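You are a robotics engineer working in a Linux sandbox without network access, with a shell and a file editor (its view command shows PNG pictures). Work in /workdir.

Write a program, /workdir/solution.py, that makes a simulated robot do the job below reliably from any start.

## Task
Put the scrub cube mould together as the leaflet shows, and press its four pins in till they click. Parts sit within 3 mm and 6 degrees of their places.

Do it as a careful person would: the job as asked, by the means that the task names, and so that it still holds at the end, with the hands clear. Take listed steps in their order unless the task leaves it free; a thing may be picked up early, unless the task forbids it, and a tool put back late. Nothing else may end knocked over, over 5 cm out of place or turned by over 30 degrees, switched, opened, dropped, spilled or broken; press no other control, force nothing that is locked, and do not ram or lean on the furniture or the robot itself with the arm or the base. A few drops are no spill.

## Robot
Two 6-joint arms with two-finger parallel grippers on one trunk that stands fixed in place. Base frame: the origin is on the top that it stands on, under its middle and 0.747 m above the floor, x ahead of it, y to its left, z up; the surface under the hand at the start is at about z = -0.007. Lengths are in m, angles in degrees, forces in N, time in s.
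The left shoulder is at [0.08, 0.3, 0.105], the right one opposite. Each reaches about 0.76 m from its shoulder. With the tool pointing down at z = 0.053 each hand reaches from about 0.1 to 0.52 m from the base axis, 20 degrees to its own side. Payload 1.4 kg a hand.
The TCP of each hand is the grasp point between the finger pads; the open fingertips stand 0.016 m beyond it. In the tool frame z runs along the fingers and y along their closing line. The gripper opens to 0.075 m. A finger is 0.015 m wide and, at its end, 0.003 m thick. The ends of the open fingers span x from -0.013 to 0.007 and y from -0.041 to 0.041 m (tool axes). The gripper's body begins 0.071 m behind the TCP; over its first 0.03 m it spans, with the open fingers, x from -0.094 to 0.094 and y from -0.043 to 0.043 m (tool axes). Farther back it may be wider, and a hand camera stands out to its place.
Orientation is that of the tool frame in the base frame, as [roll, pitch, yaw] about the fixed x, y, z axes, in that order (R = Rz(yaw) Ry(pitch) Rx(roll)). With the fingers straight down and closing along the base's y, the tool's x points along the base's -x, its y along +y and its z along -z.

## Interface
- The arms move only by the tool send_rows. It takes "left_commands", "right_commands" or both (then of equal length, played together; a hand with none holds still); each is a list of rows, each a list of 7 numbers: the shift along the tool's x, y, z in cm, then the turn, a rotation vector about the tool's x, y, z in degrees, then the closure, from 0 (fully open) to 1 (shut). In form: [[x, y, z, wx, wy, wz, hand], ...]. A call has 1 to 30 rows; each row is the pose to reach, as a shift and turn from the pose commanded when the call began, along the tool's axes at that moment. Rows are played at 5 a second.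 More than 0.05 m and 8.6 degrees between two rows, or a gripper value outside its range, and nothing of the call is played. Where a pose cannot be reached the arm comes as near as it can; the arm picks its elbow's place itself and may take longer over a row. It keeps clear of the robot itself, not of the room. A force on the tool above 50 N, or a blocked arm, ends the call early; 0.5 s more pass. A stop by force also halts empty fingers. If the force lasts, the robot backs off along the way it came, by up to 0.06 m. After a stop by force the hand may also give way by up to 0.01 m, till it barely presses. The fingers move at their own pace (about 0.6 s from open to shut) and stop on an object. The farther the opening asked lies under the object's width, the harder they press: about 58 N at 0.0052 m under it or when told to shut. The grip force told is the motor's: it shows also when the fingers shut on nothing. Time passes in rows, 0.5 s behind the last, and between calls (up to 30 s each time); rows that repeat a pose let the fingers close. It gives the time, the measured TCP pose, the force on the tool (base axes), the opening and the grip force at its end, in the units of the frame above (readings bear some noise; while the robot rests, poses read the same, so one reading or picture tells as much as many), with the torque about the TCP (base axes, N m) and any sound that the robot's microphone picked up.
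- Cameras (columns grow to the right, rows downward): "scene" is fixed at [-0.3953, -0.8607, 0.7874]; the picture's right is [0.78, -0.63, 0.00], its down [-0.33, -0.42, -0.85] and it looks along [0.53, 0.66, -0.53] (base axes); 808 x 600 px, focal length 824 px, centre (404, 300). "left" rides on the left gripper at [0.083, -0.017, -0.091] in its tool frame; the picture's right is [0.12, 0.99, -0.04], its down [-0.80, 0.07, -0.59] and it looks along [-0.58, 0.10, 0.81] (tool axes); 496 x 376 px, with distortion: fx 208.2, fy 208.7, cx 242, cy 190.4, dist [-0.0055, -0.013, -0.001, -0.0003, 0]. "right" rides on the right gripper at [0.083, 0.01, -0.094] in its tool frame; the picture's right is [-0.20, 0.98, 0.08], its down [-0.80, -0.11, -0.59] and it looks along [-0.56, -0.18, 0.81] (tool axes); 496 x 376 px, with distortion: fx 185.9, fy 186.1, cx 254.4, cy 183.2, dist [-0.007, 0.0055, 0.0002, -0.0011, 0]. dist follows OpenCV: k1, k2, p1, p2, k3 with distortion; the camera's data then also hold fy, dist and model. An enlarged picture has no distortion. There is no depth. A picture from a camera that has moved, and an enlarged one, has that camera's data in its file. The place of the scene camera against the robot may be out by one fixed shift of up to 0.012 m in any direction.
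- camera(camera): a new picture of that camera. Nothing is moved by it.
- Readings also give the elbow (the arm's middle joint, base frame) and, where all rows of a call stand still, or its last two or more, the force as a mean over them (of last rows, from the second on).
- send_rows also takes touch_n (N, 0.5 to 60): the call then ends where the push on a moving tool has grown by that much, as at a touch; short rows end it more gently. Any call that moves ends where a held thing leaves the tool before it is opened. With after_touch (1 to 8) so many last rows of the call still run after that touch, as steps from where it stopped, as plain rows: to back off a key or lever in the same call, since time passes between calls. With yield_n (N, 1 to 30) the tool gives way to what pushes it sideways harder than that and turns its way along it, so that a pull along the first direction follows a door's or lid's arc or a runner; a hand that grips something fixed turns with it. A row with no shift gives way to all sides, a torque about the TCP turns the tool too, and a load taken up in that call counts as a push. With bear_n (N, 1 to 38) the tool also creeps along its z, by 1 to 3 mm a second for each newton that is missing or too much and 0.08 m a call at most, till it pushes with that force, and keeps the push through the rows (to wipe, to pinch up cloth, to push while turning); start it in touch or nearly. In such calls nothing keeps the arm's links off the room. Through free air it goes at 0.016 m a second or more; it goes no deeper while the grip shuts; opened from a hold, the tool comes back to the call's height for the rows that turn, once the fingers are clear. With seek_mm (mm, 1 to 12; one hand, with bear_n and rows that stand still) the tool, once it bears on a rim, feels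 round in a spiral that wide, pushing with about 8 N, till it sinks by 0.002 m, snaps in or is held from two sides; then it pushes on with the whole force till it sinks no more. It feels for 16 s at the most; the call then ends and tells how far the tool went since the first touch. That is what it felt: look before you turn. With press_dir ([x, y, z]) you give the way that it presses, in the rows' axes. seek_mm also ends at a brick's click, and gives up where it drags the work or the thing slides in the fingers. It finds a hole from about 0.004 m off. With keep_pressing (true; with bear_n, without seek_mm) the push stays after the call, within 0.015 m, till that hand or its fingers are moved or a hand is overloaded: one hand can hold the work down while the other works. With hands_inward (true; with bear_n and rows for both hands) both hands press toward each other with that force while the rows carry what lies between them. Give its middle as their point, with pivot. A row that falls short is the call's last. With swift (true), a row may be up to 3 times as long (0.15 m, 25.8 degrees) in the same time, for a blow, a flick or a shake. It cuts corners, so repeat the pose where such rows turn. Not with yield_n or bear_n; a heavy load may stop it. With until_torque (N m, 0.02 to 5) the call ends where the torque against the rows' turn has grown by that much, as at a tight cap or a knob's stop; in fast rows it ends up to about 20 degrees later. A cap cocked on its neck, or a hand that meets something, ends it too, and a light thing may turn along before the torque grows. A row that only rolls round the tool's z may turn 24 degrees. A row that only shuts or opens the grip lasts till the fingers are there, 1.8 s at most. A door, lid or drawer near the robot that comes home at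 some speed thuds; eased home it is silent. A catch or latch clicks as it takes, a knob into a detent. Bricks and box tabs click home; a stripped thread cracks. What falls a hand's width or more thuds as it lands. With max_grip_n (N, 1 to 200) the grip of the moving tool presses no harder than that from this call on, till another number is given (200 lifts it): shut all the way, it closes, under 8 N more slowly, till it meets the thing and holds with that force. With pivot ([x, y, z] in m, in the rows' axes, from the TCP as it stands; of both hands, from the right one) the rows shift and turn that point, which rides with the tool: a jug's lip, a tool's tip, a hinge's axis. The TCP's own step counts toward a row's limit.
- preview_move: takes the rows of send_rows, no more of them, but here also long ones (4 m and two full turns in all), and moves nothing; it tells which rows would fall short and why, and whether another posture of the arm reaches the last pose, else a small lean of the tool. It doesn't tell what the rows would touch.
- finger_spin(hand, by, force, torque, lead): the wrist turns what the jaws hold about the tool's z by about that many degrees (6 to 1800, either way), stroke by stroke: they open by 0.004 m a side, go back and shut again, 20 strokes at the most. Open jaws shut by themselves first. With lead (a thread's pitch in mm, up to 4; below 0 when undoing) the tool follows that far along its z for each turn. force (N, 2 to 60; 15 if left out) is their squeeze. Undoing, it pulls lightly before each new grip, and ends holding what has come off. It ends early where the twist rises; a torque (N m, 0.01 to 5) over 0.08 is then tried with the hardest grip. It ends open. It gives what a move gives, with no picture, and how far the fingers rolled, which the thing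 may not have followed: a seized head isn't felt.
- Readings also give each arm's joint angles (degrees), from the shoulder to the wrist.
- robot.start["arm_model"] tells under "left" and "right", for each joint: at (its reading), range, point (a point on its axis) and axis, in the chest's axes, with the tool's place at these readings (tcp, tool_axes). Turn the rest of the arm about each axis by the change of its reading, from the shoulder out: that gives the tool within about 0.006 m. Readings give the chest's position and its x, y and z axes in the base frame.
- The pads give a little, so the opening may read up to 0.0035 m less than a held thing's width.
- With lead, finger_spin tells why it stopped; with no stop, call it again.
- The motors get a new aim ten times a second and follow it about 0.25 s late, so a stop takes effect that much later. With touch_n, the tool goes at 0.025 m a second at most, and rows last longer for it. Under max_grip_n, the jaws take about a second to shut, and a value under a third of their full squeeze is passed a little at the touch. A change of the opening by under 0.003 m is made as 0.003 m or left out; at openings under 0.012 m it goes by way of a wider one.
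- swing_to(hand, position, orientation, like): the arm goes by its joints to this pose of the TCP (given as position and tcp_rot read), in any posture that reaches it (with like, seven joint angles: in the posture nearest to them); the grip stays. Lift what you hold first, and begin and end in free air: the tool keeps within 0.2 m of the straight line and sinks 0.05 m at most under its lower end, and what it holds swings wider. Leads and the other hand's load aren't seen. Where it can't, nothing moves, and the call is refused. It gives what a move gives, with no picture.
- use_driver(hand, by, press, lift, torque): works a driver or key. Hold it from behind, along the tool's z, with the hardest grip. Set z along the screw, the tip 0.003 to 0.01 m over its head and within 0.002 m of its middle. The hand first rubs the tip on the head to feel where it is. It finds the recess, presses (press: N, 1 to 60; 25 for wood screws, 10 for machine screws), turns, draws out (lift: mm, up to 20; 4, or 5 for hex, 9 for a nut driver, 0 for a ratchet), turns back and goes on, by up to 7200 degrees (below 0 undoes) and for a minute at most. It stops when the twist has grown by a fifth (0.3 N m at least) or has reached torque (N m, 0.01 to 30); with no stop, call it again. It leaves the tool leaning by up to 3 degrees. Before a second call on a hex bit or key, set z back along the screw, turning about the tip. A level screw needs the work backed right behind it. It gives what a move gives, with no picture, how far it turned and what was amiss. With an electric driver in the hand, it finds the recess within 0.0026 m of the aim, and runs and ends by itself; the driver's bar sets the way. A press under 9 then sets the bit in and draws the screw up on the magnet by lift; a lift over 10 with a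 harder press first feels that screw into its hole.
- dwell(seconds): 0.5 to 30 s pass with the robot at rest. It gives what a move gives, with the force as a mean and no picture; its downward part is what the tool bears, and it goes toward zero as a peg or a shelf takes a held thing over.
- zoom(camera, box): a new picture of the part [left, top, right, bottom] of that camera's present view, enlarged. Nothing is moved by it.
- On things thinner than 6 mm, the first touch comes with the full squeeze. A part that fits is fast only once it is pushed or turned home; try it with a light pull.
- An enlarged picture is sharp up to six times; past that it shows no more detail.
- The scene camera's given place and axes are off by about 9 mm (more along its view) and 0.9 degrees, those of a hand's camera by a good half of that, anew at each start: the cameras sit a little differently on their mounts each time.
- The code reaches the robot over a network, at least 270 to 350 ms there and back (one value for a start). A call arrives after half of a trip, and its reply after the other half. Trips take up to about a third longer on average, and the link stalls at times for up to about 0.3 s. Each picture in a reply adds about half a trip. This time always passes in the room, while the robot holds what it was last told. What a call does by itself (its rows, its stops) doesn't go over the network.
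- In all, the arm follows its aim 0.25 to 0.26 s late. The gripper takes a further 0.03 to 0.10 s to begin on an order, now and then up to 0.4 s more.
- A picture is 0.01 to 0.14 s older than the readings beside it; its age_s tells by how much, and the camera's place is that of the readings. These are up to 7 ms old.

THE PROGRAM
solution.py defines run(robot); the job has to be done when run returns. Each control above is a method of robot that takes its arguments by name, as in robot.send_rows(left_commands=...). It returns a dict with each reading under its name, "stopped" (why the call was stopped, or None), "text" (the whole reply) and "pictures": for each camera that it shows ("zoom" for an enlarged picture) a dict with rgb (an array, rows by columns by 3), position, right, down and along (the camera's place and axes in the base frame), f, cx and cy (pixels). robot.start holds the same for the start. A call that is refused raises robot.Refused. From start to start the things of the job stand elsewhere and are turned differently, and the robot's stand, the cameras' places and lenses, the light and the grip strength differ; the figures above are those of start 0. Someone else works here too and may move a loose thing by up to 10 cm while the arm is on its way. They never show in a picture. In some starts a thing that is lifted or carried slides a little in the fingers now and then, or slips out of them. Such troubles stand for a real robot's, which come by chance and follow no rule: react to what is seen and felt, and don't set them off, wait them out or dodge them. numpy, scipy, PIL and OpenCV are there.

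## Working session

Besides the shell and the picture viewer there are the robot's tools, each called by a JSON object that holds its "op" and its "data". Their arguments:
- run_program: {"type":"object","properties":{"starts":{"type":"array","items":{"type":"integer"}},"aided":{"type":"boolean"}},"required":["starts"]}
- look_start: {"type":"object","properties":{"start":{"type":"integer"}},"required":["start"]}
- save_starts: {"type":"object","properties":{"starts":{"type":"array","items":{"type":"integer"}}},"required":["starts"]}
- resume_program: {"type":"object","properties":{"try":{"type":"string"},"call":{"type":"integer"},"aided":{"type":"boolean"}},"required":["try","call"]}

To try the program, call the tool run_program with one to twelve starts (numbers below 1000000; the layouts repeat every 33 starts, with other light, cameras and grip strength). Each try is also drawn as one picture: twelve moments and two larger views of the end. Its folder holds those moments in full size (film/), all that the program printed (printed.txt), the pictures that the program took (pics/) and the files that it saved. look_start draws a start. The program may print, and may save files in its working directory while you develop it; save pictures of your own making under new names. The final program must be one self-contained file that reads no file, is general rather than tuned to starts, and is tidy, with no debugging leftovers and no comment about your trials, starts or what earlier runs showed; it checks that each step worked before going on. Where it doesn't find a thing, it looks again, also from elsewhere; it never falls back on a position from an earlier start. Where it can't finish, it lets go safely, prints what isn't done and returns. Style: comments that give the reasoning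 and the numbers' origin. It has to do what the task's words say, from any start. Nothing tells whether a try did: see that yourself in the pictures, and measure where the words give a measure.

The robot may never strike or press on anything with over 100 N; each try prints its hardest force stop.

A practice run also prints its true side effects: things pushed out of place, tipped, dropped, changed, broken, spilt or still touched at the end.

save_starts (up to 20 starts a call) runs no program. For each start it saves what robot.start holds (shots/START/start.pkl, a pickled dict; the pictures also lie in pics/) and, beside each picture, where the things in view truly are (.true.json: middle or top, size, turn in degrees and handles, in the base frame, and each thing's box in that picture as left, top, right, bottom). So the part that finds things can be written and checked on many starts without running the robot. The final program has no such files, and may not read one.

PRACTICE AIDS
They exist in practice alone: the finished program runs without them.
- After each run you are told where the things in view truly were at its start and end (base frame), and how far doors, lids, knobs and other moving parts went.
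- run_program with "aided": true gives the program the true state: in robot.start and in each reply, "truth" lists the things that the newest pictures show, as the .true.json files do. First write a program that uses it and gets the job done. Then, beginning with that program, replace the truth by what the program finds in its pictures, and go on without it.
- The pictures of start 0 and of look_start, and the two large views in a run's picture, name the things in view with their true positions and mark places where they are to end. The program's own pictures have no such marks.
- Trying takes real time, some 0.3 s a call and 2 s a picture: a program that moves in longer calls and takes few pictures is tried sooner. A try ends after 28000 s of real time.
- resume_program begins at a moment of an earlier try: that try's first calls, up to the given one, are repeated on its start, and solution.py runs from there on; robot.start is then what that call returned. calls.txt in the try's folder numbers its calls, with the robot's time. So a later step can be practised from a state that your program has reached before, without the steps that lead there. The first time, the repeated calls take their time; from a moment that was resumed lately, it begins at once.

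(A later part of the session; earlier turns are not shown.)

```bash
cd /workdir && cat src/d_arm.py src/e_room.py
```

```text
# ---------------------------------------------------------------- the arms

# From arm_model, with the upper arm upright, the forearm level and the tool down: for each joint the step from the
# joint before, its axis, and its reading in that posture. The seven readings include one of a joint that isn't there.
JOINTS = [0, 1, 3, 4, 5, 6]
SHOULDER_REACH, UPPER_ARM, FOREARM, WRIST_DROP = 0.02, 0.264, (0.245, 0.060), 0.074
LINKS = [(shift(), Z), (shift(x=SHOULDER_REACH), Y), (shift(z=UPPER_ARM), Y), (shift(FOREARM[0], 0, FOREARM[1]), Y),
         (shift(z=-WRIST_DROP), X), (shift(), Z)]
UPRIGHT = np.array([0, 0, 90, 90, 90, 0]) * DEG
WRIST_TO_TOOL = shift(-0.044, 0, -0.1663) @ turn(Y, math.pi)
FULL_OPENING = 0.075
FINGERTIP = 0.016
TIPS = (0, 0, FINGERTIP)
# The links' weights (link, centre, kg) are estimates; how far each joint sags beyond its reading for each N m of
# their torque was fitted to hand-camera pictures of the base.
WEIGHTS = [(1, (0, 0, 0.132), 1.2), (2, (0.122, 0, 0.03), 0.9), (3, (0.04, 0, -0.074), 0.45), (4, (0, 0, -0.035), 0.35),
           (5, (0, 0, -0.086), 0.6)]
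SAG = np.array([0, 0.08, 0.08, 0.38, 0.8, 0]) * DEG
STIFFNESS = np.array([80, 80, 80, 10, 10, 10])  # N m for each radian that a joint lags its command, measured by pressing


class Arm:
    """One arm. Poses given to it and told by it are true ones, as far as its calibration knows."""

    def __init__(self, robot, hand):
        self.robot, self.hand = robot, hand
        start, side = robot.start, 1 if hand == "left" else -1
        model = start["arm_model"][hand]
        self.senses = np.array([-side, 1, 1, 1, side, side])
        self.limits = np.array(model["range"])[JOINTS] * DEG
        self.shoulder = shift(model["point"][0][X], model["point"][0][Y], start["chest position"][Z])
        self.foot = self.shoulder  # stays put when the arm is restood
        self.joint_errors, self.mount_error, self.foot_error = np.zeros(6), np.eye(4), np.eye(4)
        self.calibrated, self.gains = False, np.ones(3)
        self.opening, self.held, self.hold = FULL_OPENING, None, None  # hold: the held part's pose in the tool
        self.partner, self.anchored, self.heard_click = None, False, False
        self.failures = []  # the tool's poses at which work on the present part has failed
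        self.read(start)
        self.lens = self.full_view = Picture(start["pictures"][hand])
        self.told_mount = inv(self.reading) @ self.lens.pose
        self.command = self.first_reading = self.reading

    def links(self, joints):
        """The frames of the six links and of the tool."""
        angles, frames = (joints - UPRIGHT) * self.senses, [self.shoulder]
        for i, (step, axis) in enumerate(LINKS):
            frames.append(frames[-1] @ step @ turn(axis, angles[..., i]))
        return frames[1:] + [frames[-1] @ WRIST_TO_TOOL]

    def pose_at(self, joints):
        return self.links(joints)[-1]

    def joints_for(self, pose):
        """The one posture, elbow up, that the joints' ranges may allow; NaN where the arm is too short."""
        wrist = inv(self.shoulder) @ pose @ inv(WRIST_TO_TOOL)
        heading = np.arctan2(wrist[..., Y, 3], wrist[..., X, 3])
        w = turn(Z, -heading) @ wrist
        pitch, roll = np.arctan2(w[..., 0, 2], w[..., 2, 2]), -np.arcsin(np.clip(w[..., 1, 2], -1, 1))
        spin = np.arctan2(w[..., 1, 0], w[..., 1, 1])
        out, up = w[..., X, 3] - SHOULDER_REACH + WRIST_DROP * np.sin(pitch), w[..., Z, 3] + WRIST_DROP * np.cos(pitch)
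        span = np.hypot(out, up)
        cosine = (UPPER_ARM ** 2 + span ** 2 - norm(FOREARM) ** 2) / (2 * UPPER_ARM * span)
        upper = np.arctan2(out, up) - np.where(np.abs(cosine) < 1, np.arccos(np.clip(cosine, -1, 1)), np.nan)
        fore = math.atan2(FOREARM[1], FOREARM[0]) - np.arctan2(up - UPPER_ARM * np.cos(upper), out - UPPER_ARM * np.sin(upper))
        return np.stack([heading, upper, fore - upper, pitch - fore, roll, spin], -1) * self.senses + UPRIGHT

    def true_links(self, joints):
        """The frames of the links as they run from the arm's true foot to the tool."""
        posture = self.joints_for(self.foot_error @ self.pose_at(joints))
        return inv(self.foot_error) @ np.array(self.links(np.where(np.isnan(posture), joints, posture)))

    def wrist_reach(self, joints):
        """How far the wrist is from the shoulder's upright axis. Close to it, the readings are out by over a centimetre."""
        return norm(self.links(joints)[4][..., :2, 3] - self.shoulder[:2, 3])

    def slack(self, joints):
        """How far a true posture is from the nearest end of a joint's range."""
        read = joints - self.joint_errors
        return np.nan_to_num(np.minimum(read - self.limits[:, 0], self.limits[:, 1] - read).min(-1), nan=-1.0)

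    def torques(self, joints, loads):
        """The torques about the joints from forces on the links, each given as (link, point in it, force)."""
        links, torques = self.links(joints), np.zeros(6)
        origins = np.array([link[:3, 3] for link in links[:6]])
        axes = np.array([link[:3, axis] for link, (_, axis) in zip(links, LINKS)]) * self.senses[:, None]
        for link, point, force in loads:
            torques += (np.cross(apply(links[link], point) - origins, force) * axes).sum(1) * (np.arange(6) <= link)
        return torques

    def sag(self, joints):
        return SAG * self.torques(joints, [(link, centre, (0, 0, -9.81 * mass)) for link, centre, mass in WEIGHTS])

    def joints_by(self, reading):
        read = self.joints_for(reading)
        return read + self.joint_errors + self.sag(read)

    @property
    def joints(self):
        return self.joints_by(self.reading)

    @property
    def pose(self):
        return self.pose_at(self.joints)

    @property
    def mount(self):
        return self.told_mount @ self.mount_error

    def reading_for(self, joints):
        read = joints - self.joint_errors
        return self.pose_at(read - self.sag(read))

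    def read(self, reply):
        axes = Rotation.from_euler("xyz", reply[self.hand + "_tcp_rot"], degrees=True).as_matrix()
        self.reading = self.foot_error @ frame(axes, reply[self.hand + "_position"])
        self.width, self.force = reply[self.hand + "_gripper_width"], np.array(reply[self.hand + "_force"])
        self.heard_click |= any(word in str(reply.get("heard")) for word in ("click", "snap"))
        self.reply = reply

    def anchor(self):
        """Rows count from the commanded pose, which isn't told, at the start or after a stop; this sets it."""
        reading, told = self.reading, inv(self.foot_error) @ self.reading
        angles = Rotation.from_matrix(told[:3, :3]).as_euler("xyz", degrees=True)
        # Close to the robot itself this is refused; the reading at the stop has to do till the arm is in the open again.
        with contextlib.suppress(self.robot.Refused):
            self.read(self.robot.swing_to(hand=self.hand, position=told[:3, 3].tolist(), orientation=angles.tolist()))
            self.command, self.anchored = reading, True

    def restand(self, change):
        """Allow for readings that are all out by this much, as if the whole arm stood elsewhere."""
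        self.foot_error, self.shoulder, self.reading, self.command = (
            change @ pose for pose in (self.foot_error, self.shoulder, self.reading, self.command))

    def play(self, commands, **options):
        """Send these commanded poses as rows."""
        if not self.anchored:
            self.anchor()
        # A way that begins where the tool is may begin more than a row's length from where it was told to be.
        commands = [*straight(self.command, commands[0], 0.04, 8 * DEG), *commands[1:]]
        # Twenty rows turn by less than half a turn, so their rotation vectors don't wrap round.
        for first in range(0, len(commands), 20):
            part = np.array(commands[first:first + 20])
            steps = twist(inv(self.command) @ part)
            rows = np.c_[steps[:, :3] * 100, steps[:, 3:] / DEG, np.full(len(part), 1 - self.opening / FULL_OPENING)]
            self.read(self.robot.send_rows(**{self.hand + "_commands": rows.tolist()}, **options))
            self.command = part[-1]
            if self.reply["stopped"] or "out of reach" in self.reply["text"]:
                dbg("STOP", self.reply["stopped"], [l for l in self.reply["text"].split("\n") if not l.startswith(("left_", "right_", "chest", "time"))])
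                for arm in (self, self.partner):
                    arm.command, arm.anchored = arm.reading, False
                raise Setback(f"the {self.hand} arm was stopped: {self.reply['stopped'] or 'out of reach'}")

    def steps(self, start, end, length=0.03, angle=7 * DEG):
        """Postures on the joints' straight way, with the tool moving no farther than this between them."""
        poses = self.pose_at(np.linspace(start, end, 11))
        moves = twist(inv(poses[:-1]) @ poses[1:])
        count = math.ceil(10 * max(norm(moves[:, :3]).max() / length, norm(moves[:, 3:]).max() / angle) + 1e-6)
        return np.linspace(start, end, count + 1)[1:]

    def follow(self, postures):
        way = np.concatenate([self.steps(a, b) for a, b in zip([self.joints] + postures, postures)])
        self.play([self.reading_for(joints) for joints in (*way, way[-1], way[-1])])
        # After a long turn the wrist may still be on its way.
        for _ in range(3):
            if norm(gap(self.reading, self.command)[3:]) > 1.7 * DEG:
                self.play([self.command] * 2)

    def slide(self, goal, step=0.01):
        """Go straight to a nearby pose."""
        postures = self.joints_for(straight(self.pose, goal, step, 5 * DEG))
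        if self.slack(postures).min() < 0:
            raise Setback(f"the {self.hand} arm doesn't reach")
        self.play([self.reading_for(joints) for joints in postures])

    def nudge(self, goal):
        """Make up for the millimetres by which friction keeps the tool from its command."""
        # Correcting it all, or the least tilt, would only make the sticking joints hunt.
        way = gap(self.pose, goal)
        way[3:5] *= np.abs(way[3:5]) > 0.6 * DEG
        self.play([nudged(self.command, 0.8 * way)])

    def sink(self, goal, beyond, up=(0, 0, 1)):
        """Lower the command slowly to this far under the goal's height, keeping the side steps that nudges have added."""
        depth = self.command[Z, 3] - self.reading[Z, 3] + self.pose[Z, 3] - goal[Z, 3] + beyond
        self.play(straight(self.command, shift(*np.multiply(up, -depth / up[Z])) @ self.command, 0.003, DEG))

    def push(self, command, forces, point=TIPS):
        """Command the soft joints so far beyond this pose that this point of the tool presses down with each force in turn."""
        joints = self.joints_for(command)
        lead = self.torques(joints, [(6, point, (0, 0, -1))]) / STIFFNESS
        self.play(self.pose_at(np.clip(joints + np.outer(forces, lead), *(self.limits + (DEG, -DEG)).T)))

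    def relax(self):
        """Stop pressing on anything."""
        self.play(straight(self.command, self.reading, 0.012, 4 * DEG))

    def tips_under(self, force):
        """Where the fingertips are while they press down with this force, under which the joints give unread."""
        return apply(self.pose_at(self.joints + SAG * self.torques(self.joints, [(6, TIPS, (0, 0, force))])), TIPS)

    def set_opening(self, opening, force=200):
        self.opening = opening
        self.play([self.command] * 3, max_grip_n=force)

    def grip(self, width):
        """Whether the fingers shut on something this wide; if not, they open again."""
        opening = self.opening
        with contextlib.suppress(Setback):
            # Softly at first: a part that is snatched into line flings its neighbours and the light tray about.
            self.set_opening(0.0, force=3)
            self.set_opening(0.0)
            dbg("gripped", self.width / MM)
            # The pads give by about a millimetre.
            if abs(self.width + MM - width) < 1.5 * MM + 0.05 * width:
                return True
        self.set_opening(opening)
        return False

    def would_see(self, joints, points):
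        """Which of the points the camera shows well in each posture."""
        in_camera = apply(inv(self.pose_at(joints) @ self.mount), points)
        return self.full_view.shows(self.full_view.pixels(in_camera), 12) & (norm(in_camera) < SIGHT)

    def look(self, around=None):
        """A picture without distortion; enlarged to show little more than these points, if any are given."""
        size = self.lens.size
        low, high = np.zeros(2), size
        if around is not None:
            uv = self.lens.pixels(apply(inv(self.pose @ self.mount), around))
            part = size * np.clip(((np.ptp(uv, axis=0) + 30) / size).max(), 1 / 5, 1)
            low = np.clip((uv.min(0) + uv.max(0) - part) / 2, 0, size - part)
            high = low + part
        reply = self.robot.zoom(camera=self.hand, box=[int(v) for v in (*low, *high)])
        picture = Picture(reply["pictures"]["zoom"], self.gains)
        self.reading = self.foot_error @ picture.pose @ inv(self.told_mount)
        picture.pose = self.pose @ self.mount
        for piece in gripper_pieces(self.width):
            if around is not None and self.held is not None:
                # Of what lies between the fingers, only their fronts hide anything.
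                picture.hide(apply(inv(self.mount), piece[piece[:, X] > 0]), 0.5 * MM)
            else:
                picture.hide(apply(inv(self.mount), piece), 1.5 * MM if self.calibrated else 6 * MM)
        if around is None:
            self.full_view = picture
        keep("pic", pose=picture.pose, gains=self.gains, mount=self.mount, width=self.width, hand=self.hand, hidden=np.packbits(picture.hidden))
        return picture


def finger_section(z):
    """A finger at this z of the tool, measured on pictures (mm): its front, its back and its thickness."""
    return 7.0, np.interp(z, (-63, -52, -10, 16), (-88, -88, -27, -4)), np.interp(z, (-63, -53, -11, 16), (24, 24, 7.7, 3))


def gripper_pieces(width):
    """The corners of convex pieces that make up what the hand's camera sees of its gripper."""
    pieces = [grid((-92, 11), (-50, 50), (-88, -58)).T * MM]
    for side, ends in itertools.product((-1, 1), ((16, -11), (-11, -53, -63))):
        pieces.append(np.array([(x, side * (width / 2 / MM + y), z) for z in ends for x in finger_section(z)[:2]
                                for y in (0, finger_section(z)[2] + 1)]) * MM)
    return pieces


# ---------------------------------------------------------------- keeping clear

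FAR = 0.03  # clearances beyond this aren't told apart
SLACK = 2 * DEG  # kept from the joints' ends, for corrections
# Spheres round the arm's links (link, x, y, z, radius), from pictures of the robot and from where preview_move has
# the hand meet the arm. The first five make up the upper arm.
LINK_SPHERES = [(1, 0, 0, 0, 0.045), *[(1, 0, 0, z, 0.033) for z in (0.05, 0.1, 0.15, 0.2)], (2, 0.17, 0, 0.06, 0.04),
                (3, 0, 0, 0, 0.048), (3, 0.068, 0, -0.074, 0.042), (4, 0, 0, 0, 0.04), (5, 0, 0, -0.055, 0.036)]
FOOT = ((-0.04, -0.11, -0.2), (0.04, 0.11, -0.04))  # an arm's foot, about its shoulder
TURRET = ((-0.055, -0.055, -0.2), (0.055, 0.055, 0.06))  # what turns on the foot
BOOM = ((-0.055, -0.065, -0.04), (0.055, 0.065, 0.3))  # what the other arm is kept out of round an upper arm
# Boxes (pose, low corner, high corner) that hold the room's fittings however the robot stands: the post between the
# arms, whatever is behind the robot, and the leaflet with the things beside it.
FIXTURES = [(shift(), (-0.3, -0.055, -0.1), (0.055, 0.055, 1.0)), (shift(), (-1, -1, -0.1), (-0.22, 1, 1.0)),
            (shift(x=0.47) @ turn(Y, 25 * DEG), (0, -1, -0.1), (0.5, 1, 0.6))]
# The higher table on the left, in the frame of the left tray, which stands much alike in the room wherever the robot
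# does. Till that tray has been found, the nearest place is assumed for the table.
SIDE_TABLE = ((-1, -1, -0.1), (-0.235, -0.165, 0.18))
NEAREST_TRAY = shift(0.335, 0.26) @ turn(Z, -90 * DEG)


def gripper_spheres(arm, width):
    """Spheres (x, y, z, radius) that fill the fingers, the gripper's body and the camera, in the tool's frame."""
    spheres = [(x, y, -77, 17) for x in (-78, -54, -30, -6) for y in (-28, 0, 28)]
    for side, z in itertools.product((-1, 1), (15, 12, 9, 6, 3, 0, -4, -8, -13, -19, -27, -37, -50)):
        front, back, thickness = finger_section(z)
        r = thickness / 2
        spheres += [(x, side * (width / 2 / MM + r), z, r)
                    for x in np.linspace(back + r, front - r, 1 + math.ceil((front - back - 2 * r) / max(4.5, 2.5 * r)))]
    camera = arm.mount[:3, 3] / MM
    spheres += [(*(camera - 8 * arm.mount[:3, Z]), 23), (50, camera[Y] / 2, -112, 18), (15, 0, -112, 18)]
    spheres = np.array(spheres) * MM
    # The fingertips are steered to their place; the rest is the less sure the farther it lies, by the tool's tilt of 2 degrees.
    spheres[:, 3] += 0.04 * norm(spheres[:, :3] - TIPS)
    return spheres


def arm_spheres(arm, links, width, load):
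    """Centres (posture, sphere, xyz) and radii of the spheres round the arm and its load, the arm's own first."""
    at_tool = np.r_[gripper_spheres(arm, width), load]
    centres = [apply(links[sphere[0]], [sphere[1:4]]) for sphere in LINK_SPHERES] + [apply(links[-1], at_tool[:, :3])]
    return np.concatenate(centres, 1), np.r_[[sphere[4] for sphere in LINK_SPHERES], at_tool[:, 3]]


def rooms_round(centres, radii, boxes):
    """For each box and each row of spheres, the least distance between them."""
    radii = np.broadcast_to(radii, centres.shape[:-1])
    lows, highs = (np.moveaxis(centres, -1, 0) + side * (radii + FAR) for side in (-1, 1))
    lowest, highest, rooms = np.stack(lows.min(-1), -1), np.stack(highs.max(-1), -1), []
    for pose, low, high in boxes:
        # To save time, only what comes near the box is measured.
        corners = apply(pose, grid(*zip(low, high)).T)
        rows = np.all((lowest < corners.max(0)) & (highest > corners.min(0)), -1)
        near = np.nonzero(rows[..., None] & (lows[Z] < corners[:, Z].max()))
        local = apply(inv(pose), centres[near])
        beyond = np.maximum(low - local, local - high)
        rooms.append(np.full(rows.shape, FAR))
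        np.minimum.at(rooms[-1], near[:-1], norm(np.maximum(beyond, 0)) + np.minimum(np.max([*beyond.T], 0), 0) - radii[near])
    return rooms


def room_for_hand(arm, poses, width, boxes):
    spheres = gripper_spheres(arm, width)
    return np.min(rooms_round(apply(poses, spheres[:, :3]), spheres[:, 3], boxes), 0)


def clearances(arm, joints, width, boxes, load=np.zeros((0, 4))):
    """For each posture, how near the arm, from its forearm on, and its load come to each piece of its rest and to each box."""
    rooms = [arm.wrist_reach(joints) - 0.04]
    # The robot refuses a posture in which the arm would meet itself by its readings, whatever the truth.
    as_read = arm.links(joints - arm.joint_errors), [(arm.shoulder, *FOOT)], 3 * MM
    for links, obstacles, margin in as_read, (arm.true_links(joints), boxes, 0):
        centres, radii = arm_spheres(arm, links, width, load)
        rooms += [(norm(centres[:, 5:] - centres[:, k, None]) - radii[5:]).min(1) - radii[k] - margin for k in range(5)]
        rooms += rooms_round(centres[:, 5:], radii[5:], obstacles)
    return np.transpose(rooms)


def load_of(arm):
    return np.zeros((0, 4)) if arm.held is None else np.pad(apply(arm.hold, arm.held.points[::4]), ((0, 0), (0, 1)))


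def route(arm, goal, boxes):
    """The corners of a clear way to the goal posture: the straight one, else the shortest of many detours."""
    if arm.slack(goal) < 0:
        raise Setback(f"the {arm.hand} arm doesn't reach")
    start, load = arm.joints, load_of(arm)
    ends = clearances(arm, np.array([start, goal]), arm.width, boxes, load)
    random = np.random.default_rng(0)
    ways = [[goal]]
    for size in np.linspace(4, 45, 400) * DEG:
        aside = size * random.normal(size=6) * (0.5, 1, 1, 1, 0.5, 0.5)
        first, last = np.sort(random.uniform(-0.3, 1.3, 2)).clip(0, 1)
        corners = [start + share * (goal - start) + aside for share in (first, last)]
        ways.append([*np.clip(corners, *(arm.limits + (SLACK, -SLACK)).T + arm.joint_errors), goal])
    for wanted, growth in ((0.02, 0.2), (0.008, 0.05)):
        for way in ways:
            postures = np.concatenate([arm.steps(a, b, 0.008, 3 * DEG) for a, b in zip([start] + way, way)])
            # From whatever is nearer than wanted at an end of the way, the arm has to draw away as it goes.
            gone = 0.008 * growth * np.arange(len(postures))[:, None]
            needed = np.minimum(wanted, np.minimum(ends[0] + gone, ends[1] + gone[::-1]) - 2 * MM)
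            if all(np.all(clearances(arm, postures[part], arm.width, boxes, load) > needed[part])
                   for part in (slice(0, None, 5), slice(None))):
                return way
    raise Setback(f"no clear way for the {arm.hand} arm")


def pointing_down(heading, lean=0.0, roll=0.0):
    """The tool's axes with its camera's side toward the heading; a lean swings the fingertips to that side."""
    return turn(Z, heading) @ turn(X, math.pi + roll) @ turn(Y, lean)


def viewpoints(arm, target, distances, boxes):
    """Clear postures that show the target, and the sight line from each."""
    heading, lean, roll, distance = grid(np.arange(0, 360, 15) * DEG, np.arange(-20, 51, 14) * DEG,
                                         np.arange(-28, 29, 14) * DEG, distances)
    postures, sights = np.zeros((0, 6)), np.zeros((0, 3))
    # In the tool's frame: beyond the fingertips is best; near the arm's own foot, beside or between them must do.
    for k, sight in enumerate(unit([(-0.27, 0, 1), (-0.47, 0, 1), (-0.5, 0.5, 1), (-0.5, -0.5, 1), (-1.0, 0, 1)])):
        if k >= 2 and len(postures) >= 20:
            break
        poses = shift(*target) @ pointing_down(heading, lean, roll) @ frame(origin=-arm.mount[:3, 3] - np.outer(distance, sight))
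        joints, lines = arm.joints_for(poses), poses[:, :3, :3] @ sight
        good = np.flatnonzero((arm.slack(joints) > 2 * SLACK) & (lines[:, Z] < -0.7))
        good = good[clearances(arm, joints[good], arm.width, boxes, load_of(arm)).min(1) > 0.02]
        postures, sights = np.r_[postures, joints[good]], np.r_[sights, lines[good]]
    if not len(postures):
        raise Setback(f"the {arm.hand} camera can't be brought to look there")
    return postures, sights
```

```bash
cd /workdir && cat src/h_plan.py
```

```text
# ---------------------------------------------------------------- choosing grips

LIFT = 0.05  # the straight way up from a grip or a seat: it takes a plate's foot above the others' tops
GAPE = 0.011  # by how much the open fingers are wider than the part
PINCH = shift(-1.5 * MM, 0, -10.5 * MM)  # a pin lies this near the fingers' ends, which keeps them off the table
# Merits are 0 at best; 1 is about the worth of a millimetre of room beside a finger.
LAST_RESORT = -20


class Grips(NamedTuple):
    poses: np.ndarray  # of the tool, in the part's frame
    merits: np.ndarray
    width: float
    opening: float
    offset: np.ndarray = np.eye(4)  # of the open hand; the shutting fingers draw the part into line


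class Move(NamedTuple):
    merit: float
    arm: Arm
    part: Part
    grip: np.ndarray
    kind: Grips  # None for a push
    goal: np.ndarray


def likenesses(shape):
    """The turns about its z after which a part looks as before."""
    return turn(Z, np.arange(0, 360, 10 if shape.name == "pin" else 180) * DEG)


def setting_grips(shape):
    """The grips with which a part can be set in: the best are in its middle and from straight above."""
    if shape.name == "pin":
        along, lean = grid((0, 5 * shape.unit), np.r_[-70:-44:4, -40:41:10, 46:71:4] * DEG)
        poses = shift(z=along) @ pointing_down(0, lean) @ PINCH
    else:
        # Cross parts are held between the long plates, where the tapering fingers can't go as deep.
        depth = 0.023 if PLATES[shape.name][4] else 0.016
        along, lean = grid(np.arange(-60, 61, 4) * shape.unit, np.arange(-40, 41, 10) * DEG)
        poses = shift(along, 0, shape.height - depth) @ pointing_down(0, lean) @ shift(z=-FINGERTIP)
    return Grips(poses, -np.abs(along) / 0.02 - np.abs(lean) / (20 * DEG), shape.thickness, shape.thickness + GAPE)


def carrying_grips(shape):
    """The grips that only carry a lying pin: by its head or, where it lies against something, by its shaft or its ends."""
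    along, lean, back = grid((0, -8, 8), np.r_[-135:-44:15, 45:136:15], (0, 2.5))
    head = Grips(shift(z=along * shape.unit) @ pointing_down(0, lean * DEG) @ PINCH @ shift(z=-back * MM),
                 -np.abs(along) / 10 - np.abs(np.abs(lean) - 90) / 20 - 1.5 * back, shape.thickness, shape.thickness + GAPE)
    # The fingers' slanting backs must lean away from the head.
    lean, width = np.r_[-140:-109:15, 60:136:15], 2 * SHAFT_RADIUS * shape.unit
    shaft = Grips(shift(z=-27 * shape.unit) @ pointing_down(0, lean * DEG) @ PINCH @ shift(z=-2 * MM),
                  -5 - np.abs(np.abs(lean) - 90) / 20, width, width + 0.009)
    top, tip, back = HEAD_HALF * shape.unit, PIN_TIP * shape.unit, shift(z=-2 * MM)
    ends = Grips(shift(z=(top + tip) / 2) @ turn(X, np.array([-90, 90]) * DEG) @ PINCH @ back, np.full(2, -7.0), top - tip, top - tip + GAPE)
    return [head, shaft, ends,
            *(grips._replace(merits=grips.merits - 3, offset=shift(y=side * 3 * MM)) for grips in (head, shaft) for side in (-1, 1)),
            *(shaft._replace(merits=shaft.merits - 3, opening=0.024, offset=turn(Z, side * 30 * DEG)) for side in (-1, 1))]


def edge_grips(shape):
    """The grips across a lying plate, between its notches, with the fingertips about level with its lowest edge."""
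    places = np.outer((-1, 1), (10, 28, 55, 70) if PLATES[shape.name][4] else (10, 28, 41, 54)).ravel()
    along, beyond, heading, lean, roll = grid(places, (-0.35 * shape.thickness / MM, 0, 3), (0, 180), range(-30, 31, 15), (-15, 0, 15))
    depth = (shape.thickness * np.cos(roll * DEG) + shape.height * np.sin(np.abs(roll) * DEG)) / 2 + beyond * MM
    poses = (shift(along * shape.unit, 0, shape.height / 2) @ turn(X, (90 + roll) * DEG) @ shift(z=-depth)
             @ pointing_down(heading * DEG, lean * DEG) @ shift(z=-FINGERTIP))
    merits = (beyond - 3) / 2 - np.abs(along) / 20 - np.abs(lean) / 10 - np.abs(roll) / 4
    return Grips(poses, merits, shape.height, shape.height + GAPE)


def clear_of(arm, shape, edge_grip):
    """For each likeness of a plate and each setting grip, whether it is clear of another hand that has this grip."""
    grips, hand = setting_grips(shape), hulls_of([Part(hand_shape(), edge_grip)])
    return room_for_hand(arm, likenesses(shape)[:, None] @ grips.poses, grips.opening, hand) > 3 * MM


def way_up(poses):
    """The steepest way up on which the pads slide over what lies between them; straight back if they lie about level."""
    up = (0, 0, 1) - poses[..., :3, Y] * poses[..., Z, Y, None]
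    return unit(np.where(up[..., Z:] > 0.15, up, -poses[..., :3, Z]))


def raised(poses, distance):
    return frame(origin=np.expand_dims(distance, -1) * way_up(poses)) @ poses


def shunned(arm, poses):
    """The merit that each tool pose loses for being near those at which the arm has failed."""
    apart = [inv(failure) @ poses for failure in arm.failures]
    return sum(12 * ((norm(a[..., :3, 3]) < 0.012) & (np.trace(a, 0, -2, -1) > 2 + 2 * math.cos(20 * DEG))) for a in apart)


def ease(arm, poses, opening, boxes, lift=LIFT):
    """For each tool pose, the merit of bringing the open hand straight down to it; -inf if that can't be done."""
    low, high = arm.joints_for(poses), arm.joints_for(raised(poses, lift))
    slack, room = np.minimum(arm.slack(low), arm.slack(high)), np.full(poses.shape[:-2], FAR)
    askew = np.abs(poses[..., Z, Y])
    good = (slack > SLACK) & (askew < math.sin(52 * DEG)) & (poses[..., Z, Z] < -0.3)
    # Just above the grip, so that the nearness of the floor to the fingertips doesn't hide that of other things.
    for height, width in ((2.5 * MM, opening), (2.5 * MM, max(opening - GAPE, 0)), (lift / 4, opening), (lift, opening)):
        room[good] = np.minimum(room[good], clearances(arm, arm.joints_for(raised(poses[good], height)), width, boxes).min(1))
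        good &= room > -4 * MM
    # Places are known only to some millimetres and the soft arms do no harm by a graze, so an overlap may be tried.
    cramp = np.interp(room / MM, (-4, -1, 1, 5), (2 * LAST_RESORT, LAST_RESORT, -4, 0))
    # An arm that is nearly stretched follows its commands badly.
    stretch = np.minimum(high[..., 2] / DEG - 50, 0) / 8
    return np.where(good, cramp + np.minimum(slack / DEG - 8, 0) / 3 + stretch - 5 * askew - shunned(arm, poses), -np.inf)


def easiest(arm, shape, poses, grips, opening, boxes):
    """For each grip, the best ease with a part at one of these poses or their likenesses, and that pose."""
    poses = (np.array(poses)[:, None] @ likenesses(shape)).reshape(-1, 4, 4)
    eases = ease(arm, poses[:, None] @ grips, opening, boxes)
    return eases.max(0), poses[eases.argmax(0)]
```

```bash
cd /workdir && cat src/j_job.py
```

```text
# ---------------------------------------------------------------- the job

PATIENCE = 30  # steps spent on one part; one that fails counts for three


class Job(Hands):
    def seats(self, name):
        """Where the leaflet has the parts of this kind, in the base's frame."""
        if name == "pin":
            return shift(*(grid((-1, 1), (-1, 1)).T * HOLE * self.unit).T, (EAR[2] + HEAD_HALF + PIN_PROUD) * self.unit)
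        if PLATES[name][4]:
            return [shift(0, y * self.unit, -GROOVE_DEPTH * self.unit) for y, width in GROOVES if 0 < width - PLATES[name][2] < 2]
        return [shift(x=x * self.unit) @ turn(Z, 90 * DEG) for x, width in UP_NOTCHES if 0 < width - PLATES[name][2] < 2]

    def open_seats(self, name):
        taken = [part.pose for part in self.built if part.shape.name == name]
        return [seat for seat in self.seats(name) if all(norm(seat[:2, 3] - pose[:2, 3]) > 0.01 for pose in taken)]

    def goals(self, name):
        return self.base @ np.array(self.open_seats(name))

    def next_kind(self):
        return next((name for name in [*PLATES, "pin"] if self.open_seats(name)), None)

    def moves(self, parts, goals, grips):
        """For each goal that can be served, the best way to bring one of the parts there with one of these grips."""
        shape, best = parts[0].shape, {}
        for arm in (arm for arm in self.arms if arm.held is None):
            picks = [easiest(arm, shape, [part.pose], grips.poses @ grips.offset, grips.opening,
                             self.boxes(arm, part) + hulls_of(self.other_hand(arm)[:1])) for part in parts]
            takes, starts = (np.array(values) for values in zip(*picks))
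            takes += grips.merits
            usable = np.flatnonzero(takes.max(0) > -np.inf)
            for i, goal in enumerate(goals if len(usable) else ()):
                boxes = self.boxes(arm, parts[0] if len(parts) == 1 else None)
                puts, ends = easiest(arm, shape, [goal], grips.poses[usable], grips.width + GAPE, boxes)
                merits = takes[:, usable] + puts
                p, k = np.unravel_index(merits.argmax(), merits.shape)
                if merits.max() > (best[i].merit if i in best else -np.inf):
                    spin = inv(parts[p].pose) @ starts[p, usable[k]]
                    best[i] = Move(merits.max(), arm, parts[p], spin @ grips.poses[usable[k]], grips, ends[k] @ inv(spin))
        return best

    def lies(self, without=None):
        """For each heading, a free place for a pin to lie on or beside the tray, and the merit of setting it in from there."""
        shape, seats, boxes = self.shapes["pin"], self.goals("pin"), self.boxes(self.arms[0], without)
        x, y, yaw = grid((-178, -81, 0, 81), (-18, 24, 67), np.arange(0, 360, 15) * DEG)
        on_tray = np.abs(x) < TRAY[0]
        lies = (self.trays[LEFT].pose @ shift(x * self.unit, y * self.unit, (TRAY[2] * on_tray + HEAD_RADIUS) * self.unit) @ turn(Z, yaw)
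                @ turn(Y, 90 * DEG) @ shift(z=-(PIN_TIP + HEAD_HALF) / 2 * self.unit))
        grips, merits = setting_grips(shape), np.full(len(lies), float(LAST_RESORT))
        for arm in self.arms:
            puts = grips.merits + easiest(arm, shape, seats, grips.poses, grips.opening, boxes)[0]
            slanting = np.isfinite(puts) & (grips.poses[:, Z, Z] > -0.72)
            tools = lies[:, None, None] @ turn(Z, np.array([[0], [math.pi]])) @ grips.poses[slanting]
            merits = np.maximum(merits, (ease(arm, tools, grips.opening, boxes) + puts[slanting]).max((1, 2), initial=-np.inf))
        axes = apply(lies, np.outer(np.linspace(PIN_TIP, HEAD_HALF, 6), (0, 0, self.unit)))
        for pose, low, high in boxes:
            if apply(pose, high)[Z] > self.table + 0.008:
                local = apply(inv(pose), axes)
                merits[norm(local - np.clip(local, low, high)).min(1) < 0.012] = -np.inf
        merits += 2 * (on_tray - 1)  # its rim keeps a pin from rolling away
        best = merits.reshape(-1, 24).argmax(0) * 24 + np.arange(24)
        return lies[best], merits[best]

    def layings(self, pin, kinds):
        """The ways to lay a pin down where it is better off, with these kinds of grips."""
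        lies, merits = self.lies(pin)
        return [move._replace(merit=move.merit + merits[i]) for grips in kinds for i, move in self.moves([pin], lies, grips).items()]

    def edge_moves(self, part, seats):
        """Yield ever better ways for one arm to take a plate by its edges, so that the other can set it in."""
        shape, best = part.shape, -np.inf
        grips, setting = edge_grips(shape), setting_grips(shape)
        for arm, other in itertools.permutations(self.arms):
            takes, starts = easiest(arm, shape, [part.pose], grips.poses, grips.opening, self.boxes(arm, part))
            puts = [setting.merits + easiest(other, shape, [seat], setting.poses, setting.opening, self.boxes(other, part))[0] for seat in seats]
            for take, start, grip in zip(takes + grips.merits, starts, grips.poses):
                merits = take + np.where(take > best and clear_of(other, shape, grip).any(0), puts, -np.inf).max(1)
                if merits.max() > best:
                    best = merits.max()
                    yield Move(best, arm, part, inv(part.pose) @ start @ grip, grips, seats[merits.argmax()])

    def shoves(self, part):
        """Yield the ways to push a fallen part along itself with the shut fingertips, to where it is easier to grip."""
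        shape, pin = part.shape, part.shape.name == "pin"
        ends = apply(part.pose, np.outer((PIN_TIP, HEAD_HALF), (0, 0, self.unit)) if pin else feet(shape) + (0, 0, shape.height / 2))
        heading, lean, roll = grid(range(0, 360, 15), range(-60, 61, 15), (-15, 0, 15)) * DEG

        def freedom(pose):
            return max(max(easiest(arm, shape, [pose], grips.poses, grips.opening, self.boxes(arm, part))[0] + grips.merits)
                       for arm in self.arms for grips in (carrying_grips(shape)[:3] if pin else [edge_grips(shape)]))

        before = freedom(part.pose)
        for (tail, nose), swerve, distance in itertools.product((ends, ends[::-1]), (0, -10, 10), (30, 60, 90, 120)):
            way = apply(turn(Z, swerve * DEG), unit((nose - tail) * (1, 1, 0)))
            steps = frame(origin=np.outer(np.arange(0, distance + 1, 5) * MM, way))
            # What is lower than a sixth of the part's thickness, it rides over. The table ends 0.31 m from the tray's middle.
            rooms = np.min(rooms_round(apply(steps, [nose]), shape.thickness / 3, self.boxes(self.arms[0], part)), 0)
            inward = min(norm(apply(steps[-1], nose) - pose[:3, 3]) for pose in (self.trays[LEFT].pose, self.base)) < 0.25
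            if rooms.min() < min(rooms[0], 0) - MM or pin and not inward or gap(self.tray_homes[LEFT], self.trays[LEFT].pose)[:3] @ way > 0.02:
                continue
            goal = steps[-1] @ part.pose
            after, start = freedom(goal), np.maximum(tail - 0.014 * way, (-1, -1, part.pose[Z, 3] if pin else -1))
            tools = shift(*start) @ pointing_down(heading, lean, roll) @ shift(z=-FINGERTIP)
            for arm in self.arms if after > before + 10 else ():
                merits = ease(arm, steps[::3, None] @ tools, 0, self.boxes(arm, part)).min(0) - np.abs(lean) / (20 * DEG)
                merit = LAST_RESORT + merits.max() + after - distance / 30 - abs(swerve) / 5
                if merit > -np.inf:
                    yield Move(merit, arm, part, inv(part.pose) @ tools[merits.argmax()], None, goal)

    def best_move(self, parts):
        """How best to pick up one of these like parts, to set it in or, failing that, to grip it anew; None if it can't be."""
        shape = parts[0].shape
        seats = self.goals(shape.name)
        moves = list(self.moves(parts, seats, setting_grips(shape)).values())
        if good := [move for move in moves if move.merit > LAST_RESORT]:
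            # The seat that is hardest to serve gets the first choice of the parts.
            return min(good, key=lambda move: move.merit)
        for part in parts:
            if shape.name == "pin":
                moves += self.layings(part, carrying_grips(shape))
            elif not self.handing:
                moves += self.edge_moves(part, seats)
        return max(moves, key=lambda move: move.merit, default=None)

    def take_one(self, *choices):
        """Pick up a part, from the first of these lists that has one that can be taken well; if none can, free one."""
        moves = []
        for parts in filter(None, choices):
            if all(move.merit <= LAST_RESORT for move in moves) and (move := self.best_move(parts)):
                moves.append(move)
        if all(move.merit <= LAST_RESORT for move in moves) and not self.handing and not self.unchecked:
            moves += [move for part in choices[-1] if part.pose[Z, Z] < UPRIGHT_COSINE for move in self.shoves(part)]
        if not moves:
            raise Setback(f"no arm can take the {choices[-1][0].shape.name} from where it is")
        move = max(moves, key=lambda move: move.merit)
        (self.pick if move.kind else self.shove)(move)

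    def fetch(self, name):
        if name not in self.known or not self.loose_parts(name):
            self.take_stock(name)
        parts = self.loose_parts(name)
        if not parts:
            raise Setback(f"no {name} is to be seen")
        if move := self.precaution():
            self.pick(move)
        elif not any(self.count_in(part, 0.018) for part in parts):
            # What has fallen is in the way of the rest.
            self.take_one([part for part in parts if self.on_base(part) or name in PLATES and not self.stands(part)], parts)

    def precaution(self):
        """The move, if any, that is due before the first plate's grip jolts the tray: to lay down a pin that stands on its
        tip between the rack and the rim. It would topple off the tray, and might send others rolling off the table."""
        if len(self.built) > 1 or any(arm.failures for arm in self.arms):
            return None
        outside = [pin for pin in self.loose_parts("pin") if (inv(self.trays[LEFT].pose) @ pin.pose)[Y, 3] < (RACK[0] - RACK[2]) * self.unit]
        moves = [move for pin in outside if pin.pose[Z, Z] > 0.9 for move in self.layings(pin, [setting_grips(pin.shape)])]
        return max((move for move in moves if move.merit > LAST_RESORT), key=lambda move: move.merit, default=None)

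    def count_in(self, part, tolerance):
        """Whether this is a pin in its hole. If so it counts as set in, as it may sit so tight that it would lift the mould."""
        for seat in self.open_seats("pin") if part.shape.name == "pin" and part.pose[Z, Z] > 0.9 else ():
            miss = gap(self.base @ seat, part.pose)
            if norm(miss[:2]) < tolerance and -0.02 < miss[Z] < tolerance:
                self.forget(part)
                self.built.append(Part(part.shape, seat))
                self.unchecked = True
                return True
        return False

    def stands(self, plate):
        return plate.pose[Z, Z] > UPRIGHT_COSINE and plate.pose[Z, 3] < self.table + 0.01

    def offer(self, giver):
        """The posture in which this arm best holds its plate upright in the air, for the other to take; or None."""
        shape, taker, grips = giver.held, giver.partner, setting_grips(giver.held)
        seats = self.goals(shape.name)
        puts = grips.merits + easiest(taker, shape, seats, grips.poses, grips.opening, self.boxes(taker))[0]
        puts = np.where(clear_of(taker, shape, inv(giver.hold)), puts, -np.inf)
        leans = grips.poses[:, X, Z]
        chosen = np.isfinite(puts) & (puts >= np.where(leans[:, None] == leans, puts[:, None], -np.inf).max(-1))  # the best of each lean
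        x, y, z, yaw, tilt = grid(np.arange(0.2, 0.41, 0.05), np.arange(-0.2, 0.21, 0.05), (0.1, 0.12), range(0, 360, 15), (-25, 0, 25))
        plates = shift(x, y, self.table + z) @ turn(Z, yaw * DEG) @ turn(X, tilt * DEG)
        tools = plates @ inv(giver.hold)
        postures = giver.joints_for(tools)
        good = np.flatnonzero(np.minimum(giver.slack(postures), giver.slack(giver.joints_for(raised(tools, LIFT)))) > 4 * SLACK)
        good = good[clearances(giver, postures[good], FULL_OPENING, self.boxes(giver, high=True), load_of(giver)).min(1) > 0.01]
        takes = ease(taker, plates[good, None] @ (likenesses(shape)[:, None] @ grips.poses)[chosen], grips.opening, self.boxes(taker))
        # The more good grips the other arm has to choose from, the better.
        merits = np.log(np.exp(takes + puts[chosen]).sum(1) + 1e-99) - shunned(giver, tools[good])
        return postures[good[merits.argmax()]] if np.isfinite(takes).any() else None

    def hand_over(self, giver):
        """Pass a plate that is held by its edges to the other hand, which takes it by its faces."""
        shape, taker, posture = giver.held, giver.partner, self.offer(giver)
        if posture is None:
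            giver.failures.append(self.move.part.pose @ self.move.grip)
            self.put_back(giver)
            return
        giver.failures.append(giver.pose_at(posture))
        self.travel(giver, posture, high=True)
        check_grip(giver)
        self.handing = True
        dbg("OFFER", (giver.pose @ giver.hold)[:3, 3] / MM, round(yaw_of(giver.pose @ giver.hold) / DEG), giver.joints / DEG)
        self.take_one([self.examine_plate(taker, shape, giver.pose @ giver.hold @ inv(centred(shape).pose))])

    def deliver(self, arm):
        """Set the held part into the mould; one that can't be yet, or not as it is held, is put down."""
        pin = arm.held.name == "pin"
        self.glance_at_held(arm)
        seats = self.goals(arm.held.name)
        merit, goal = self.easiest_goal(arm, seats, -4 * (norm(seats[:, :3, 3] - self.move.goal[:3, 3]) > 0.015))
        dbg("DELIVER", "%.1f" % merit)
        if merit > (1 if pin else 1.5) * LAST_RESORT and arm.held.name == self.next_kind():
            self.place(arm, inv(self.base) @ goal)
            return
        merit, lie = self.easiest_goal(arm, *self.lies()) if pin else (-np.inf, None)
        if merit > -np.inf:
            self.lay_down(arm, lie)
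        else:
            self.put_back(arm)

    def bring_home(self, part):
        """See to it that the part set in last is all the way down."""
        pin = part.shape.name == "pin"
        if pin and not self.clicked():
            # Push fits take up to 32 N, and a quarter of the commanded force is lost to the joints' friction.
            self.press(apply(part.pose, (0, 0, HEAD_HALF * self.unit)), 44)
        seen, clicked = self.inspect(part), pin and self.clicked()
        if seen is None and not clicked:
            self.built, self.unchecked = self.built[:-1], False
            raise Setback(f"the {part.shape.name} isn't to be seen in its place")
        if pin:
            if seen is not None and seen[Z, 3] + PIN_PROUD * self.unit > (4 if clicked else 1.5) * MM:
                self.forget_clicks()
                raise Setback("the pin hasn't gone home")
            part.pose[Z, 3] -= PIN_PROUD * self.unit
        elif apply(seen, feet(part.shape))[:, Z].max() > 3 * MM:
            # The plates fit loosely, so one that stands proud rests on something: it has to come out again.
            proud = Part(part.shape, self.base @ self.built.pop().pose @ seen)
            self.loose.append(proud)
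            try:
                self.take_one([proud])
            finally:
                self.forget(proud)
                self.unchecked = all(arm.held is None for arm in self.arms)
                self.built += [part] * self.unchecked
        self.unchecked = False

    def take_stock(self, name):
        """Look for the missing parts of this kind and of the kind that shares its tray."""
        if name == "pin":
            self.survey_pins(len(self.open_seats(name)))
            self.known.add(name)
            return
        kinds = [kind for kind in PLATES if PLATES[kind][4] == PLATES[name][4]]
        self.survey({kind: len(self.open_seats(kind)) for kind in kinds})
        self.place_tray(tray_side(name))
        if LEFT not in self.trays:
            raise Setback("not all of the long plates are to be seen")
        for part in self.loose_parts(name):
            # One picture may show a fallen plate as a standing one, so where a grip has failed, two are taken.
            if any(same_place(part.pose, tool) for arm in self.arms for tool in arm.failures):
                self.forget(part)
                with contextlib.suppress(Setback):
                    part = self.examine_plate(self.arm_for(part.pose[:3, 3]), part.shape, part.pose @ inv(centred(part.shape).pose))
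                self.loose.append(part)
        for kind in kinds:
            self.survey_fallen(kind, len(self.open_seats(kind)))
        if len(self.built) == 1:
            self.survey_pins(len(self.open_seats("pin")), pictures=2)
        self.known.update(kinds)

    def recover(self):
        """After a setback: raise the hands, see what they hold, and trust no place before it has been seen again."""
        self.known = set()
        reply = self.arms[0].robot.dwell(seconds=0.5)
        for arm in self.arms:
            arm.read(reply)
            arm.set_opening(arm.opening)
            with contextlib.suppress(Setback):
                check_grip(arm)
            if arm.held is not None and self.count_in(Part(arm.held, arm.pose @ arm.hold), 0.006):
                self.let_go(arm)
            elif arm.pose[Z, 3] < self.table + TALLEST + FINGERTIP:
                self.withdraw(arm, arm.pose)
        self.part_hands()
        if self.built:
            self.find_mould()

    def next_step(self):
        """What the leaflet has next, as a function and its arguments; None when the mould is finished."""
        if not self.built:
            return (self.set_up,)
        if self.unchecked:
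            return self.bring_home, self.built[-1]
        for arm in self.arms:
            if arm.held is not None:
                by_edges = arm.held.name in PLATES and abs(arm.hold[Y, Z]) > 0.7
                return self.hand_over if by_edges else self.deliver, arm
        return self.next_kind() and (self.fetch, self.next_kind())

    def work(self):
        """Take step after step, and give up after too many without a further part going home."""
        patience, setback = PATIENCE, None
        while patience > 0:
            try:
                if setback:
                    self.recover()
                save_state(self)
                step, home = self.next_step(), len(self.built) - self.unchecked
                if step is None:
                    return
                step[0](*step[1:])
                patience, setback = patience - 1, None
                if len(self.built) - self.unchecked > home:
                    patience = PATIENCE
                    for arm in self.arms:
                        arm.failures.clear()
            except (Setback, self.arms[0].robot.Refused) as error:
                dbg("SETBACK", error)
                patience, setback = patience - 3, error
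        raise Setback(setback or "the part is handled again and again to no end")

    def leave(self):
        """Put what is still held back where such a part has been, and take the hands away."""
        with contextlib.suppress(Setback):
            self.part_hands()
        for arm in self.arms:
            if arm.held is not None:
                try:
                    self.put_back(arm)
                except Setback as setback:
                    print("The part in hand couldn't be put back:", setback)
        for arm in self.arms:
            with contextlib.suppress(Setback):
                self.park(arm)

    def missing(self):
        home = [part.shape.name for part in self.built[:len(self.built) - self.unchecked]]
        counts = {name: len(self.seats(name)) - home.count(name) for name in [*PLATES, "pin"]}
        return ", ".join(f"{count} x {name}" for name, count in counts.items() if count)


def run(robot):
    job = Job(robot)
    try:
        job.work()
        print("Done: the mould is together and its four pins are home.")
    except (Setback, robot.Refused) as setback:
        print(f"Not done, as {setback}. Not in place: {job.missing()}.")
    job.leave()
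```

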